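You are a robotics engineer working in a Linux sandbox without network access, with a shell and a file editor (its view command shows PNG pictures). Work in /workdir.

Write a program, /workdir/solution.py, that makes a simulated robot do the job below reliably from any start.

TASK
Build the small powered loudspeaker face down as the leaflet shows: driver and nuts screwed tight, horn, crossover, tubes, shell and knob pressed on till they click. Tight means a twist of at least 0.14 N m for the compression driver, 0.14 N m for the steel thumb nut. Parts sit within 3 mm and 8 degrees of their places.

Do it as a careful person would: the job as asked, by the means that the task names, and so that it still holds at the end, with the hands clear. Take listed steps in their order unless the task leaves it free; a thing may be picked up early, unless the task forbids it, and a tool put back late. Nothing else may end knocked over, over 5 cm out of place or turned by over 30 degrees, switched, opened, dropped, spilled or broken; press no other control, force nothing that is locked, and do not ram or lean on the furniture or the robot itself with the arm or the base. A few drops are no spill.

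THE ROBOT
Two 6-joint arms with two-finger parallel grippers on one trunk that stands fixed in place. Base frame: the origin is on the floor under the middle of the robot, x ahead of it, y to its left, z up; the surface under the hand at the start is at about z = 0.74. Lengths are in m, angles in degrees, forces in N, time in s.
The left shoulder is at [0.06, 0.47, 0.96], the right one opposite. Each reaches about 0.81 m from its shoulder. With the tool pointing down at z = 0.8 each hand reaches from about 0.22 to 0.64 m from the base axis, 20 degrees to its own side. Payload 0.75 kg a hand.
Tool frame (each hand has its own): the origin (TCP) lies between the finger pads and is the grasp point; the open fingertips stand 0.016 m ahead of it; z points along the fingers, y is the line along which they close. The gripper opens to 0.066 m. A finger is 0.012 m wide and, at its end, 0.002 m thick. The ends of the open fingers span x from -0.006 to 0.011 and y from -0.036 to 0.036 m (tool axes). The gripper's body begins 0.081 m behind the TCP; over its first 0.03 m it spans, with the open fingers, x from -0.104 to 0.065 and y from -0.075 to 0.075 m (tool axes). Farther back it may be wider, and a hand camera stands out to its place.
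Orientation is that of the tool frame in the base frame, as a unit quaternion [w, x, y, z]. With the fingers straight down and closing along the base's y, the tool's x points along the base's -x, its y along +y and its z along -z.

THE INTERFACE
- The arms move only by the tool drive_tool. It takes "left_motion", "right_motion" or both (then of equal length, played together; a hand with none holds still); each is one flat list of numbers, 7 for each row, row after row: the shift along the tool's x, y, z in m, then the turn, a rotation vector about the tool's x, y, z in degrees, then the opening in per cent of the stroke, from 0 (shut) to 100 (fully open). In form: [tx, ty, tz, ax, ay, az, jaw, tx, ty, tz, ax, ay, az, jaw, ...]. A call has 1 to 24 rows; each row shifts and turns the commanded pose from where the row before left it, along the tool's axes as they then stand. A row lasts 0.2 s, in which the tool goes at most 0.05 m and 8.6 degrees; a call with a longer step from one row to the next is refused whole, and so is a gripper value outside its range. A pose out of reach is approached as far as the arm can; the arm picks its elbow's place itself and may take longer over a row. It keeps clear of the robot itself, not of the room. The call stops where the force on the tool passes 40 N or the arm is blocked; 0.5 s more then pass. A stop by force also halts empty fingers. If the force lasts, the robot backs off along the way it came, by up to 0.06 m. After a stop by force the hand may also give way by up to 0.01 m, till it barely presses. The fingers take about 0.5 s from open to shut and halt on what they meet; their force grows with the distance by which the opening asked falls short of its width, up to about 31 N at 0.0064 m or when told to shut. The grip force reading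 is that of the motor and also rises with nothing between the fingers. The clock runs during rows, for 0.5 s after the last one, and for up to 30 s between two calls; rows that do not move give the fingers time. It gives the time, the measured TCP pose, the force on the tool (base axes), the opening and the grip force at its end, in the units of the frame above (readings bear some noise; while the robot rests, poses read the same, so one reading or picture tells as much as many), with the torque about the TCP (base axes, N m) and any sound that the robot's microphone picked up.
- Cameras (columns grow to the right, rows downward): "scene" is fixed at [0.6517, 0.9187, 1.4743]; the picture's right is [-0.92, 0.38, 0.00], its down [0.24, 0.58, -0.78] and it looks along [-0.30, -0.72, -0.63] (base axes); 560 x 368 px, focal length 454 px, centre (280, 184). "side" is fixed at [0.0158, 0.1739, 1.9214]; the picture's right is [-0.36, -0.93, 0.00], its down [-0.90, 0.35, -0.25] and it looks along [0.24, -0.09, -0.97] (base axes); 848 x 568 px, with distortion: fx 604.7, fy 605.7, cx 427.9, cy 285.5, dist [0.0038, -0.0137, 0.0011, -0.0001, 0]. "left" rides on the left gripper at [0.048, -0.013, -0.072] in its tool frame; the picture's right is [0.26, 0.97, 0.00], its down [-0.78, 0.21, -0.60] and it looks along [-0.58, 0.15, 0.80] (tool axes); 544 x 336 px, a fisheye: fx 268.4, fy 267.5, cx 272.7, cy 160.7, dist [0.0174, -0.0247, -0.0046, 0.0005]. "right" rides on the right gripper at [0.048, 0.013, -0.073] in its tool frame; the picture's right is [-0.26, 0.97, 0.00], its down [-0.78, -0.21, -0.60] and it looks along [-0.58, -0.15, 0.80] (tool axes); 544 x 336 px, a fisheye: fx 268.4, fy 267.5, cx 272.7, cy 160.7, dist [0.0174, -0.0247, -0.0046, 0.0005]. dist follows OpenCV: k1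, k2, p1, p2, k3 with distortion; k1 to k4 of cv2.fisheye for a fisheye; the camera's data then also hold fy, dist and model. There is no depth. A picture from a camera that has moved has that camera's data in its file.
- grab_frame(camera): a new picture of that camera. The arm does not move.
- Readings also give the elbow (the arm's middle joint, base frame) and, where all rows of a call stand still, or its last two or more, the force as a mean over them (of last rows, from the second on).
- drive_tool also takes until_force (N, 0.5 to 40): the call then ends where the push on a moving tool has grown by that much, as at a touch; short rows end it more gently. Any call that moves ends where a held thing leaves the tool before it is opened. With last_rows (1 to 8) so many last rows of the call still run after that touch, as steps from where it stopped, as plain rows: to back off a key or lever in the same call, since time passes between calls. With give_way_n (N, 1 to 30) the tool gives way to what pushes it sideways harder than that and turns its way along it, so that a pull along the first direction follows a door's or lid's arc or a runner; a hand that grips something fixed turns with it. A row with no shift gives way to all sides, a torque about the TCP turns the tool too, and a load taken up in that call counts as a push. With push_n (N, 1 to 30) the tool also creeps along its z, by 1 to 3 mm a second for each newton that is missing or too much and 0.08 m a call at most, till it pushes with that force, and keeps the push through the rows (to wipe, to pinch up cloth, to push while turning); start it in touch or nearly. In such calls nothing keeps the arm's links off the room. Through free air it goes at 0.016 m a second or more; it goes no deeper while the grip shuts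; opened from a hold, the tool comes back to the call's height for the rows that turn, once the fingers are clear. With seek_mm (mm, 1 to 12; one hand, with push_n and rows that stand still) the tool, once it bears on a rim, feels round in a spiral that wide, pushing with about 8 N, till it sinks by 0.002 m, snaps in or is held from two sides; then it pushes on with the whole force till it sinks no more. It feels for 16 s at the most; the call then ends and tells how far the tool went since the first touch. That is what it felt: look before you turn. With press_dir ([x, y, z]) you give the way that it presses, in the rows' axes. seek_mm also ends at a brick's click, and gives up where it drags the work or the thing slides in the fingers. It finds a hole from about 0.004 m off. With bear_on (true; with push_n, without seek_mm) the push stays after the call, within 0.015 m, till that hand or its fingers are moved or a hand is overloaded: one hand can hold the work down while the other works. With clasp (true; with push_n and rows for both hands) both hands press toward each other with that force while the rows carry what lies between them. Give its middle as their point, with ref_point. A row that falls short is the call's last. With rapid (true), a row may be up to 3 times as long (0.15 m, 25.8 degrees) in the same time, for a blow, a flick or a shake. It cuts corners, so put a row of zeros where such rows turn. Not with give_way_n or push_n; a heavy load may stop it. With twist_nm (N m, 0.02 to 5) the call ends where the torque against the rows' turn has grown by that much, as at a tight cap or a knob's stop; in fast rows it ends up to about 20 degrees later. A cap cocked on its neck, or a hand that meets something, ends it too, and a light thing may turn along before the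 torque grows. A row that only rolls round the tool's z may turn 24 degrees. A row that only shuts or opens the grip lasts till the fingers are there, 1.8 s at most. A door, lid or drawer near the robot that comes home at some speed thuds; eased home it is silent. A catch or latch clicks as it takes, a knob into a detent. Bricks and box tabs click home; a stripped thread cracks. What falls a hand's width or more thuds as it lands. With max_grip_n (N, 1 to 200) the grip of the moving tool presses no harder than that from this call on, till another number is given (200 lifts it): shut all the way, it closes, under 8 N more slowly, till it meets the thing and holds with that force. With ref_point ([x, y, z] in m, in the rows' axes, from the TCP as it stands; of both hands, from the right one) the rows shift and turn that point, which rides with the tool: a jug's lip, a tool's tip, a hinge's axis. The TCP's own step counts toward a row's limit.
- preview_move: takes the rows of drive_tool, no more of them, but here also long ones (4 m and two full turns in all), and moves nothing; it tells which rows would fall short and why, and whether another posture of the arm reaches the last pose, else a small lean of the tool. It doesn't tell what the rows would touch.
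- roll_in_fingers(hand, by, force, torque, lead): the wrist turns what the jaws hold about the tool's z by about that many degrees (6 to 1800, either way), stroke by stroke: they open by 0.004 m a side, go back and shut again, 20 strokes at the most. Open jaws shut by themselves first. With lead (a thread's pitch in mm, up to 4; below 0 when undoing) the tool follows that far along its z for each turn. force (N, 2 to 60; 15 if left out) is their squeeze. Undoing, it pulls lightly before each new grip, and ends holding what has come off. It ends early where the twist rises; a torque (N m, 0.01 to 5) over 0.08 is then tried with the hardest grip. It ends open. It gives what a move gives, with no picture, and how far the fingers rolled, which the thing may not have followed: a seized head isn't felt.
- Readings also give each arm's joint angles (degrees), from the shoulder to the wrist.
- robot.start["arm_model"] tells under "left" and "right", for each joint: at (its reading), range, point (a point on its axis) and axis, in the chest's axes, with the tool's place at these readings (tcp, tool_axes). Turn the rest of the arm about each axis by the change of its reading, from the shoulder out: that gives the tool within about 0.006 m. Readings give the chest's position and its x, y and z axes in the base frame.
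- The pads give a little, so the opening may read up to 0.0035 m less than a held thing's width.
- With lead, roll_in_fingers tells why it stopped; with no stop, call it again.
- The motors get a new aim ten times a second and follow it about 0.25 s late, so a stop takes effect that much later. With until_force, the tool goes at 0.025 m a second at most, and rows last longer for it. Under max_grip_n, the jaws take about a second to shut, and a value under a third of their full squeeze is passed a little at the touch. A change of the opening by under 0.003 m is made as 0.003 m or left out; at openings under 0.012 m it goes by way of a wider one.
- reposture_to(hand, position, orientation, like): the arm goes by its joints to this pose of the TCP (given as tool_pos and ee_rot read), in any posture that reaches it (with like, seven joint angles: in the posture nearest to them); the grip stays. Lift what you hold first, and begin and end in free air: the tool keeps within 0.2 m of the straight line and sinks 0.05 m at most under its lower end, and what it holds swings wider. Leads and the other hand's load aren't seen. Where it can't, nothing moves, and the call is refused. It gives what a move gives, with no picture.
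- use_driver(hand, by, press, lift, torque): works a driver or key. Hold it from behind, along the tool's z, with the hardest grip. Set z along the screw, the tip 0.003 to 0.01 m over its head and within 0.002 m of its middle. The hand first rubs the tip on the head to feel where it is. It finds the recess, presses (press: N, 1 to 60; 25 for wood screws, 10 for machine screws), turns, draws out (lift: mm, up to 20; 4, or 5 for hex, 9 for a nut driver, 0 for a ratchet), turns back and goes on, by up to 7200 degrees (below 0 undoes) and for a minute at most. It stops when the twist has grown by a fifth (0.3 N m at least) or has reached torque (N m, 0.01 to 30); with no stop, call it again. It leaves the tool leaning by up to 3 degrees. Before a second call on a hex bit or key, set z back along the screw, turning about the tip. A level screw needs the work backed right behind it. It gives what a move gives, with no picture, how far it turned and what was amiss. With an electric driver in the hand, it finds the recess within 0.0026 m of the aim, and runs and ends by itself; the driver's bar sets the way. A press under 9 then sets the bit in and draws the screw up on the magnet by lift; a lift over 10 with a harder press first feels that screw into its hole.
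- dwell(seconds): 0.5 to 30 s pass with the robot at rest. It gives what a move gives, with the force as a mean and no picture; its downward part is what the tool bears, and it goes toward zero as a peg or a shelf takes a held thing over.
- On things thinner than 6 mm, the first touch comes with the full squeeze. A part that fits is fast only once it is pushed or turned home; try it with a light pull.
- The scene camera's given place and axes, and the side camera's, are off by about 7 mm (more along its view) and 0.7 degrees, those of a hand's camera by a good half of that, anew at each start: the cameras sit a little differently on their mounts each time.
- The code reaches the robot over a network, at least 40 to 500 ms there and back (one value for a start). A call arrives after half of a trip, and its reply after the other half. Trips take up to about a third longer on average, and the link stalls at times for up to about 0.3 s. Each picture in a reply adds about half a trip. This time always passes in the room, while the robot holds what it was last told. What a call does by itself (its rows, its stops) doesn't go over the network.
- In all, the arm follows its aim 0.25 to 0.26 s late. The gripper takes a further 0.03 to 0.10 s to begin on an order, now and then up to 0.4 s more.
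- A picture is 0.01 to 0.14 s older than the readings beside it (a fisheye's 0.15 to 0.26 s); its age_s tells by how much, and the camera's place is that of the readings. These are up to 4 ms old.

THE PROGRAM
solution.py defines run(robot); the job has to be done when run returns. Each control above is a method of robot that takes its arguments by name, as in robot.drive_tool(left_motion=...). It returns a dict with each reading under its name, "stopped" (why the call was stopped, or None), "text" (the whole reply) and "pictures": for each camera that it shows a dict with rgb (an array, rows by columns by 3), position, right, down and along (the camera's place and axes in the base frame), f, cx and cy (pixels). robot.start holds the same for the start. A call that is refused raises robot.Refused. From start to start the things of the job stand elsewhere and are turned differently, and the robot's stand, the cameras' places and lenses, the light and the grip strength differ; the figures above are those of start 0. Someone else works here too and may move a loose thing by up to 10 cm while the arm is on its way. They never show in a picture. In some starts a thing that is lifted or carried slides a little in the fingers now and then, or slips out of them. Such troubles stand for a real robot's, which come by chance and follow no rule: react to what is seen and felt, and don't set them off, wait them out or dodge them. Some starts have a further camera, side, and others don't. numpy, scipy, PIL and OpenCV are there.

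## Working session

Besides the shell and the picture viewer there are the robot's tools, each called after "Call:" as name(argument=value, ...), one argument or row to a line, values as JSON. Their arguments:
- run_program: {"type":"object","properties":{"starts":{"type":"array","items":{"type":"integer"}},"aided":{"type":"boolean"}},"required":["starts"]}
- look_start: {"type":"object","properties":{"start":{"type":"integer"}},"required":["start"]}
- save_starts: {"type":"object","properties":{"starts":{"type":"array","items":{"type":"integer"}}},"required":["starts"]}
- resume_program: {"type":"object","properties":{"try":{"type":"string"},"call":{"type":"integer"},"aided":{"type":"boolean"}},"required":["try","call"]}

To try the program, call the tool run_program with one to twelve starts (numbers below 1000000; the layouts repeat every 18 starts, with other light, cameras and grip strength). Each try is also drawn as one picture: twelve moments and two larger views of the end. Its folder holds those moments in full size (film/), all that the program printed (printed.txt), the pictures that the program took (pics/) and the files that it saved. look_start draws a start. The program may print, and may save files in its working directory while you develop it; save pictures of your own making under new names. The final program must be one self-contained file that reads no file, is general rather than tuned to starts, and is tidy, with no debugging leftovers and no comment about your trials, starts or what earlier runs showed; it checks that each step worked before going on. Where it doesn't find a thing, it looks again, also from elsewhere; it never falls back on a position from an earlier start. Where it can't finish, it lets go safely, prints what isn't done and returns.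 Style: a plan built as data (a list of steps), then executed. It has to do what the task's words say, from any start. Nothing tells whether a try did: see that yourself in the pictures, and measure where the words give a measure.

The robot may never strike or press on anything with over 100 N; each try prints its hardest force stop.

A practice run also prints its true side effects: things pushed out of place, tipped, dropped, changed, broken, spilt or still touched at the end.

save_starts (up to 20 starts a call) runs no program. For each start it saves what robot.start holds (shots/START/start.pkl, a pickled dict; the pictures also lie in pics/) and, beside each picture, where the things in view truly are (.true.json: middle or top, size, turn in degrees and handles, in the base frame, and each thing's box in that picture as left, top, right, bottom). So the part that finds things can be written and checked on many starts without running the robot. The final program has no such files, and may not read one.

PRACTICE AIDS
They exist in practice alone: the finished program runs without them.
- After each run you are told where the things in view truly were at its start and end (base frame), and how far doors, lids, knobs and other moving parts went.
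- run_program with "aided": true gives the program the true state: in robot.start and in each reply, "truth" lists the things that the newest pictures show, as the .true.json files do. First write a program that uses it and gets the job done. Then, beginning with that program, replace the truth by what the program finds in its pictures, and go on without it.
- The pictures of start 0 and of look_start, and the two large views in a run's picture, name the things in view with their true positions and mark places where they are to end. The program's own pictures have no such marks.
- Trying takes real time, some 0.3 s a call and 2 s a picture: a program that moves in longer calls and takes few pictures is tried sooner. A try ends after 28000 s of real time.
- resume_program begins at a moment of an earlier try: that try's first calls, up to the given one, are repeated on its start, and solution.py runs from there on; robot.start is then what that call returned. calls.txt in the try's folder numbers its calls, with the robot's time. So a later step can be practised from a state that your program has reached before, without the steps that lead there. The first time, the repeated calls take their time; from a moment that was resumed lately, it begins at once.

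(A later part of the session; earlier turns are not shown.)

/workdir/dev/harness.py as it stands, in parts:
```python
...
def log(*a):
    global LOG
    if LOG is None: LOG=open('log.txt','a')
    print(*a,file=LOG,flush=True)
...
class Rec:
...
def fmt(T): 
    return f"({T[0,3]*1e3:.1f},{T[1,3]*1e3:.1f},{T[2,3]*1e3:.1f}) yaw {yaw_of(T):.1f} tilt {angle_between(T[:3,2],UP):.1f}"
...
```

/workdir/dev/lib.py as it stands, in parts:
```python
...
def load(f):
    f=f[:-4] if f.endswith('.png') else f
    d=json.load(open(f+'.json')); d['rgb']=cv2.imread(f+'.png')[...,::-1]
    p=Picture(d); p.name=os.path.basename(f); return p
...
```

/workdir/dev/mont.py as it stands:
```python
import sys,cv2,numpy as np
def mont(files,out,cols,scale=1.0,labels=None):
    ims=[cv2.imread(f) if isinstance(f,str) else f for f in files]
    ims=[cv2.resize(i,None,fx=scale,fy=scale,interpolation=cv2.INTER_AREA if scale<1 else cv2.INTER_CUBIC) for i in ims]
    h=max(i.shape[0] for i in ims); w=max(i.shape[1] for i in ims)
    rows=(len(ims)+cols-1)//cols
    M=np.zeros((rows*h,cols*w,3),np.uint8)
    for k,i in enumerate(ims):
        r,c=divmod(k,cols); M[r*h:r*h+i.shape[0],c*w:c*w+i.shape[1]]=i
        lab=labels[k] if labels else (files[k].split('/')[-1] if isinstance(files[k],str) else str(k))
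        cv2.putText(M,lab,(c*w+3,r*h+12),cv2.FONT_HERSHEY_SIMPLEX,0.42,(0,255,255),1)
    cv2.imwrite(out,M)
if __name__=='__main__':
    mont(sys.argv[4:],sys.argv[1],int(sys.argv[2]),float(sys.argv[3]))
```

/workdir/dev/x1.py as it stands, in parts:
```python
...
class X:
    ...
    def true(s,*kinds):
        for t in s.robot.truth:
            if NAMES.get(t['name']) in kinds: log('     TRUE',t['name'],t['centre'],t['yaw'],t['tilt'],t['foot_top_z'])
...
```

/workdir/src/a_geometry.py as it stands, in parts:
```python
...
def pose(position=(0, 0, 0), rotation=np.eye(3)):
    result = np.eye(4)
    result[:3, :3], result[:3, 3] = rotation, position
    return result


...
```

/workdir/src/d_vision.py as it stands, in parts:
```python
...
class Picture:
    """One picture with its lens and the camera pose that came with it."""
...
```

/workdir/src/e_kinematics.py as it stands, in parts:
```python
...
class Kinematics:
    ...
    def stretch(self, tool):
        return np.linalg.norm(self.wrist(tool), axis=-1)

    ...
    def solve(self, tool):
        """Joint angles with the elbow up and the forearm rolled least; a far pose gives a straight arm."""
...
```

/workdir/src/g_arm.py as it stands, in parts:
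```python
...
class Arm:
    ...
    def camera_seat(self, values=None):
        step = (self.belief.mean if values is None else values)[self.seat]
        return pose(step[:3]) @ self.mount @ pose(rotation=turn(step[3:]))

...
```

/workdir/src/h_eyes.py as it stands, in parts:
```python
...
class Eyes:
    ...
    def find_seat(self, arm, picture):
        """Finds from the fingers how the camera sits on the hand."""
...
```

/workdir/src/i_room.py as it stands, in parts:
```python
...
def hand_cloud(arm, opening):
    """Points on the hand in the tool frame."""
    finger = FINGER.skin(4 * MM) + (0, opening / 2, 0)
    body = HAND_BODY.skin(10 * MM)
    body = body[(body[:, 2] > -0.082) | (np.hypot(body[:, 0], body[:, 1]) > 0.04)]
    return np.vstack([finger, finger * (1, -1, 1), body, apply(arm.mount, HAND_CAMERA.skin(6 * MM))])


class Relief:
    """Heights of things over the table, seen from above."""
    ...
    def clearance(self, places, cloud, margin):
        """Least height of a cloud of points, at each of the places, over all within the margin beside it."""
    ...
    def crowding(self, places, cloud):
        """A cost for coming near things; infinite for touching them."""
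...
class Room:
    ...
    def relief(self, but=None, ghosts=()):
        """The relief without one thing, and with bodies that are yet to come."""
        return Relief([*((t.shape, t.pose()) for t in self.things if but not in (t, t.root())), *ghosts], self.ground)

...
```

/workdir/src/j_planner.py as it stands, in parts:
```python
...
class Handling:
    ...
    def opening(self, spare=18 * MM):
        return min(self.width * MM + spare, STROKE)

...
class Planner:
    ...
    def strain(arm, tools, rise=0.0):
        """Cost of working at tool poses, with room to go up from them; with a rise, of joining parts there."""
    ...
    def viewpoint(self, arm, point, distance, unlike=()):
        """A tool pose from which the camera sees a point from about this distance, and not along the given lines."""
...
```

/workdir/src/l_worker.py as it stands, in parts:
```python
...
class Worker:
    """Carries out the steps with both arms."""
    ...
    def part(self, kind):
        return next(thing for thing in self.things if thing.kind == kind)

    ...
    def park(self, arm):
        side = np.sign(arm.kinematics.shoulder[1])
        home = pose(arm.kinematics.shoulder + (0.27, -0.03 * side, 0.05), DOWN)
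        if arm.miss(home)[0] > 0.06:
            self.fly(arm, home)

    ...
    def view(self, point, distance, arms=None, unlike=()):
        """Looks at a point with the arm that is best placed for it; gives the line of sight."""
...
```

```bash
cd /workdir/dev; cat > p5.py <<'EOF'
from harness import *
import harness; harness.log=lambda *a:None
w=pickle.load(open('/tmp/w9.pkl','rb')); P=w.planner
t=w.part('amplifier'); print(fmt(t.pose())); rl=w.room.relief(t); a=w.arms[1]; h=HANDLING['amplifier']
tools=t.pose()@h.grips; cloud=hand_cloud(a,h.opening()); own=Relief([(t.shape,t.pose())])
st=P.strain(a,tools); cr=rl.crowding(tools,cloud); oc=own.clearance(tools,cloud,2*MM); sx=a.kinematics.stretch(tools)
for i in range(len(tools)):
    if sx[i]<.6: print(h.slants[i//26],(i//13)%2,i%13*8-48,round(sx[i],3),round(st[i],1),cr[i],round(oc[i]*1e3,1),np.degrees(a.kinematics.solve(tools[i])).round())
EOF
OMP_NUM_THREADS=1 python3 p5.py; python3 - <<'EOF'
import json
for s in (0,1,9):
  for t in json.load(open(f'/workdir/shots/{s}/pics/000_side.true.json'))['things']+json.load(open(f'/workdir/shots/{s}/pics/000_scene.true.json'))['things']:
    if not any(k in t['name'] for k in('nut','tube','knob','horn','driver','cross','woofer','shell')): print(s,t)
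EOF
```

```text
(648.0,-294.0,740.0) yaw -142.0 tilt 0.0
0 0 -48 0.596 inf 0.0 1.9 [ 31.  74.  32. -50.  75.  97.]
0 0 -40 0.598 inf 0.0 1.8 [ 29.  73.  30. -41.  75.  92.]
0 1 40 0.597 inf 0.0 3.0 [ 30.  73.  30. -41.  75. -88.]
0 1 48 0.596 inf 0.0 3.3 [ 32.  74.  32. -50.  75. -82.]
-7 1 8 0.596 inf 0.0 1.6 [  19.   67.   32.   -6.   72. -107.]
-7 1 16 0.588 inf 0.0 1.2 [  22.   64.   39.  -15.   66. -100.]
-7 1 24 0.582 inf 0.0 0.9 [ 25.  63.  43. -24.  63. -93.]
-7 1 32 0.579 inf 0.0 0.7 [ 27.  64.  46. -34.  62. -85.]
-7 1 40 0.578 inf 0.0 0.7 [ 29.  65.  46. -44.  63. -77.]
-7 1 48 0.579 inf inf -0.5 [ 32.  67.  45. -53.  66. -71.]
7 0 -48 0.579 inf 0.0 -0.7 [ 31.  67.  46. -53.  66. 109.]
7 0 -40 0.578 inf 0.0 -0.5 [ 29.  65.  46. -44.  63. 102.]
7 0 -32 0.579 inf 0.0 -0.3 [ 27.  63.  45. -34.  62.  95.]
7 0 -24 0.583 inf 0.0 0.1 [ 24.  63.  43. -24.  63.  87.]
7 0 -16 0.589 inf 0.0 0.7 [ 21.  65.  38. -15.  67.  79.]
7 0 -8 0.598 inf 0.0 1.4 [19. 68. 30. -6. 73. 73.]
-14 1 -8 0.594 inf 0.0 -0.4 [  13.   67.   34.   14.   71. -119.]
-14 1 0 0.582 8.8 0.0 0.4 [  16.   62.   43.    6.   62. -115.]
-14 1 8 0.572 7.6 0.0 -0.2 [  18.   59.   50.   -4.   56. -107.]
-14 1 16 0.564 7.3 0.0 -0.6 [ 21.  57.  54. -15.  52. -97.]
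-14 1 24 0.559 7.7 0.0 -1.0 [ 24.  57.  56. -26.  50. -87.]
-14 1 32 0.557 8.6 0.0 -1.3 [ 27.  58.  57. -38.  51. -76.]
-14 1 40 0.558 10.0 0.0 -1.5 [ 29.  60.  57. -49.  54. -67.]
-14 1 48 0.562 inf inf -7.8 [ 31.  63.  55. -58.  59. -60.]
14 0 -48 0.561 11.7 0.0 -3.1 [ 31.  62.  55. -57.  58. 120.]
14 0 -40 0.558 9.9 0.0 -2.7 [ 29.  60.  57. -48.  54. 112.]
14 0 -32 0.558 8.6 0.0 -2.3 [ 26.  58.  57. -38.  51. 103.]
14 0 -24 0.56 7.7 0.0 -1.8 [ 24.  57.  56. -26.  50.  93.]
14 0 -16 0.565 7.4 0.0 -1.1 [ 21.  57.  53. -14.  52.  82.]
14 0 -8 0.573 7.8 0.0 -0.4 [18. 59. 49. -3. 56. 72.]
14 0 0 0.584 9.2 0.0 0.4 [15. 62. 42.  6. 63. 65.]
14 0 8 0.596 inf 0.0 -0.2 [13. 68. 31. 14. 72. 60.]
0 {'name': 'speaker baffle', 'centre': [0.44, 0.08, 0.759], 'size': [0.29, 0.19, 0.038], 'yaw': -90.0, 'tilt': 0, 'foot_top_z': [0.74, 0.778], 'box': [325, 160, 480, 291]}
0 {'name': 'amplifier plate', 'centre': [0.428, -0.381, 0.756], 'size': [0.176, 0.12, 0.033], 'yaw': 11.0, 'tilt': 0, 'foot_top_z': [0.74, 0.773], 'box': [579, 110, 650, 202]}
0 {'name': 'speaker baffle', 'centre': [0.44, 0.08, 0.759], 'size': [0.29, 0.19, 0.038], 'yaw': -90.0, 'tilt': 0, 'foot_top_z': [0.74, 0.778], 'box': [175, 149, 287, 245]}
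0 {'name': 'amplifier plate', 'centre': [0.428, -0.381, 0.756], 'size': [0.176, 0.12, 0.033], 'yaw': 11.0, 'tilt': 0, 'foot_top_z': [0.74, 0.773], 'box': [153, 89, 220, 120]}
1 {'name': 'speaker baffle', 'centre': [0.44, 0.03, 0.759], 'size': [0.29, 0.19, 0.038], 'yaw': -90.0, 'tilt': 0, 'foot_top_z': [0.74, 0.778], 'box': [308, 169, 511, 333]}
1 {'name': 'amplifier plate', 'centre': [0.556, -0.378, 0.756], 'size': [0.176, 0.12, 0.033], 'yaw': -14.0, 'tilt': 0, 'foot_top_z': [0.74, 0.773], 'box': [554, 60, 641, 157]}
1 {'name': 'leaflet', 'centre': [0.716, 0.031, 0.873], 'size': [0.42, 0.193, 0.265], 'yaw': -93.0, 'tilt': 0, 'foot_top_z': [0.74, 1.005], 'box': [178, -4, 478, 200]}
1 {'name': 'speaker baffle', 'centre': [0.44, 0.03, 0.759], 'size': [0.29, 0.19, 0.038], 'yaw': -90.0, 'tilt': 0, 'foot_top_z': [0.74, 0.778], 'box': [285, 120, 361, 192]}
1 {'name': 'amplifier plate', 'centre': [0.556, -0.378, 0.756], 'size': [0.176, 0.12, 0.033], 'yaw': -14.0, 'tilt': 0, 'foot_top_z': [0.74, 0.773], 'box': [326, 243, 426, 316]}
1 {'name': 'leaflet', 'centre': [0.716, 0.031, 0.873], 'size': [0.42, 0.193, 0.265], 'yaw': -93.0, 'tilt': 0, 'foot_top_z': [0.74, 1.005], 'box': [387, 38, 500, 221]}
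9 {'name': 'speaker baffle', 'centre': [0.509, 0.124, 0.759], 'size': [0.29, 0.19, 0.038], 'yaw': -94.0, 'tilt': 0, 'foot_top_z': [0.74, 0.778], 'box': [346, 279, 519, 420]}
9 {'name': 'amplifier plate', 'centre': [0.648, -0.294, 0.756], 'size': [0.176, 0.12, 0.033], 'yaw': -142.0, 'tilt': 0, 'foot_top_z': [0.74, 0.773], 'box': [165, 304, 249, 409]}
9 {'name': 'speaker baffle', 'centre': [0.509, 0.124, 0.759], 'size': [0.29, 0.19, 0.038], 'yaw': -94.0, 'tilt': 0, 'foot_top_z': [0.74, 0.778], 'box': [187, 122, 288, 210]}
9 {'name': 'amplifier plate', 'centre': [0.648, -0.294, 0.756], 'size': [0.176, 0.12, 0.033], 'yaw': -142.0, 'tilt': 0, 'foot_top_z': [0.74, 0.773], 'box': [325, 220, 410, 302]}
```

```bash
cd /workdir; python3 dev/mont.py view/a.png 6 0.55 $(for s in $(seq 0 17); do echo shots/$s/pics/000_left.png shots/$s/pics/000_right.png; done)
```

```text
(no output)
```

View /workdir/view/a.png

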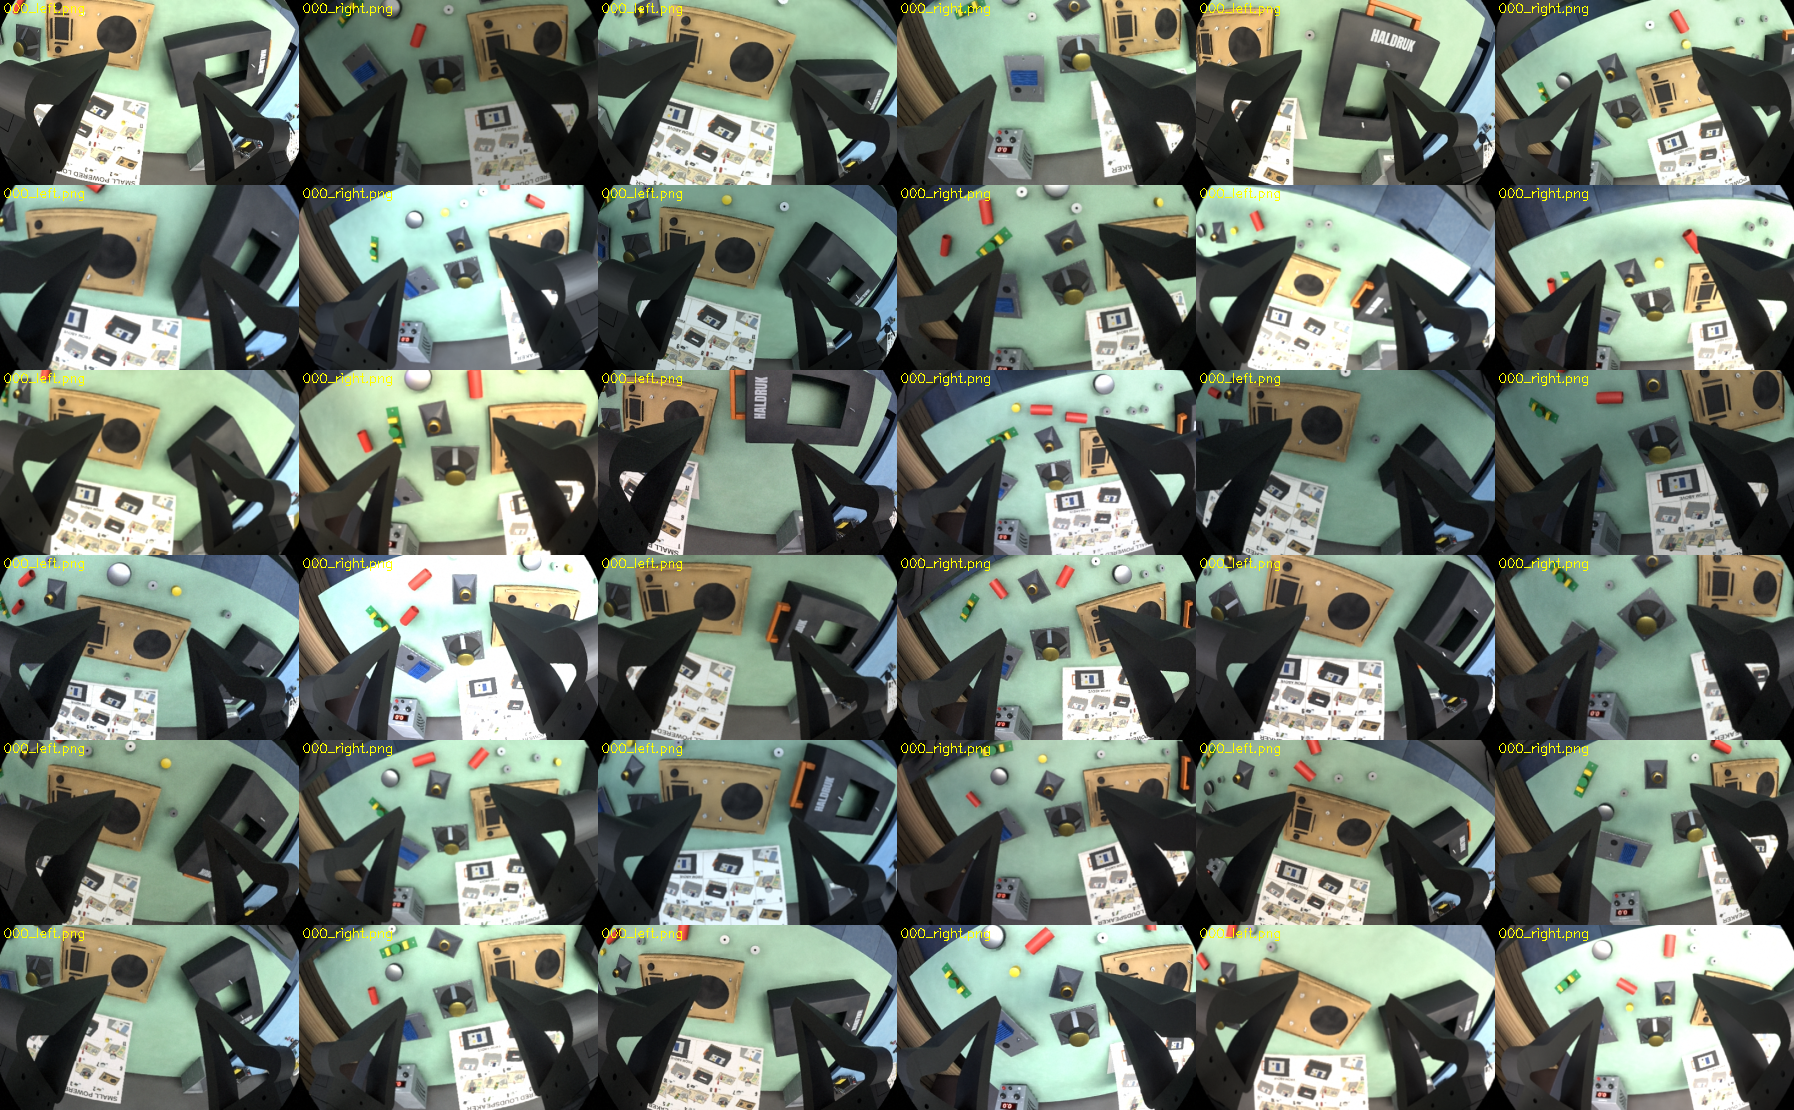

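```bash
cd /workdir
cat > solution.py <<'EOF'
import os; os.environ["OMP_NUM_THREADS"]=os.environ["OPENBLAS_NUM_THREADS"]="1"
import sys; sys.path.insert(0,'/workdir/dev')
from harness import *
import traceback
def run(robot):
    try:
        r=Rec(robot); w=Worker(r); r.arms=w.arms; rec=[]
        w.room.ground[:]=0.99
        def keep(arm,data): rec.append((arm.hand,{k:v for k,v in arm.reply.items() if k not in('pictures','truth','text')},data))
        def look(arm): keep(arm,r.grab_frame(camera=arm.hand)['pictures'][arm.hand])
        w.look=look
        for a in w.arms: w.eyes.find_seat(a,Picture(robot.start['pictures'][a.hand]))
        def fly(arm,tool): w.go(arm,tool)
        w.fly=fly
        for a in w.arms: w.park(a)
        scene=r.grab_frame(camera='scene')['pictures']['scene']
        for a in w.arms:
            s=1 if a.hand=='left' else -1
            for x,y in ((.52,.02),(.3,.02),(.3,.24),(.52,.24),(.52,.46),(.3,.46)):
                w.view(np.array([x,y*s,.74]),.39,[a]); log(fmt(a.pose()))
        pickle.dump((robot.start,scene,rec),open('survey.pkl','wb'))
    except Exception:
        log(traceback.format_exc()[-600:]); print(traceback.format_exc()[-200:])
EOF
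cd dev; cat > p6.py <<'EOF'
from harness import *
class Fake: pass
r=Fake(); r.start=pickle.load(open(f'/workdir/shots/0/start.pkl','rb')); w=Worker(r); w.room.ground[:]=.99
a=w.arms[0]
for x,y in ((.52,.02),(.3,.02),(.3,.24),(.52,.24),(.52,.46),(.3,.46)):
    T,c=w.planner.viewpoint(a,np.array([x,y,.74]),.39); print(fmt(T),c,np.degrees(a.kinematics.solve(T)).round(),(T@a.camera_seat())[:3,3])
for s in range(18):
    st=pickle.load(open(f'/workdir/shots/{s}/start.pkl','rb')); print(s,st['left_tool_pos'],st['right_tool_pos'],st['chest position'],list(st['pictures']))
EOF
python3 p6.py
```

```text
(518.9,76.8,1039.0) yaw 120.0 tilt 150.0 3.712287941296922 [ -37.   33.   51.  -12.   69. -155.] [0.533 0.077 1.126]
(248.4,54.4,1037.9) yaw -60.0 tilt 170.0 1.2291301320952992 [-65.  28.  55.  -1. 107.  -5.] [0.22  0.079 1.117]
(244.4,212.5,1037.9) yaw 0.0 tilt 170.0 0.716590694630172 [-50.  -4.  99.  -8.  91. -49.] [0.209 0.2   1.117]
(458.1,244.0,1037.9) yaw -30.0 tilt 170.0 1.392637504141768 [-30.  28.  54.   0. 108.   0.] [0.421 0.251 1.117]
(473.4,419.1,1037.9) yaw 15.0 tilt 170.0 0.9762598531724633 [ -5.  18.  71.  -4. 101. -21.] [0.442 0.398 1.117]
(296.0,398.1,1037.9) yaw 60.0 tilt 170.0 0.9850450050911272 [ -9. -19. 114.  -9.  88. -69.] [0.289 0.361 1.117]
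0 [0.3631, 0.2074, 1.0489] [0.3374, -0.1027, 1.0251] [0.0, -0.0, 0.9599] ['scene', 'right', 'left', 'side']
1 [0.3499, 0.0449, 1.0062] [0.3728, -0.2492, 1.0739] [0.0003, 0.0, 0.9601] ['scene', 'right', 'left', 'side']
2 [0.4227, 0.3592, 0.9794] [0.2867, -0.0252, 1.0349] [0.0001, 0.0, 0.9601] ['scene', 'right', 'left', 'side']
3 [0.3865, 0.157, 0.9522] [0.3053, -0.1777, 1.0824] [0.0, 0.0, 0.9599] ['scene', 'right', 'left', 'side']
4 [0.3695, 0.1945, 1.014] [0.3331, -0.1153, 0.9871] [-0.0001, -0.0, 0.9601] ['scene', 'right', 'left', 'side']
5 [0.3138, 0.1633, 1.0503] [0.3288, -0.1273, 0.984] [0.0, -0.0002, 0.9599] ['scene', 'right', 'left', 'side']
6 [0.354, 0.222, 1.0217] [0.3402, -0.0897, 0.9776] [-0.0001, 0.0, 0.9601] ['scene', 'right', 'left', 'side']
7 [0.4558, 0.3556, 1.0221] [0.2848, -0.043, 1.045] [-0.0001, 0.0, 0.9601] ['scene', 'right', 'left', 'side']
8 [0.3212, 0.1487, 1.0278] [0.3738, -0.1848, 0.9897] [0.0001, -0.0, 0.9599] ['scene', 'right', 'left', 'side']
9 [0.3259, 0.1376, 1.0038] [0.3352, -0.1095, 1.0268] [-0.0001, 0.0, 0.9601] ['scene', 'right', 'left', 'side']
10 [0.3574, 0.2162, 1.014] [0.2796, -0.0715, 1.0602] [-0.0, 0.0, 0.96] ['scene', 'right', 'left', 'side']
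11 [0.3452, 0.0725, 1.0074] [0.3642, -0.2042, 1.0341] [0.0001, -0.0, 0.9599] ['scene', 'right', 'left', 'side']
12 [0.3635, 0.2057, 1.0014] [0.2772, -0.0795, 1.0526] [0.0001, -0.0001, 0.9602] ['scene', 'right', 'left', 'side']
13 [0.3294, 0.1286, 1.0114] [0.2672, -0.1105, 1.0797] [0.0002, -0.0001, 0.96] ['scene', 'right', 'left', 'side']
14 [0.2843, 0.0548, 1.0393] [0.3306, -0.2567, 1.0481] [-0.0001, 0.0, 0.9599] ['scene', 'right', 'left', 'side']
15 [0.3154, 0.1605, 1.0747] [0.3224, -0.1443, 1.0604] [0.0001, 0.0002, 0.96] ['scene', 'right', 'left', 'side']
16 [0.3663, 0.2015, 1.0261] [0.3825, -0.1647, 0.9807] [0.0, 0.0001, 0.96] ['scene', 'right', 'left', 'side']
17 [0.375, 0.1831, 0.9937] [0.3276, -0.1319, 1.0546] [-0.0001, -0.0, 0.96] ['scene', 'right', 'left', 'side']
```

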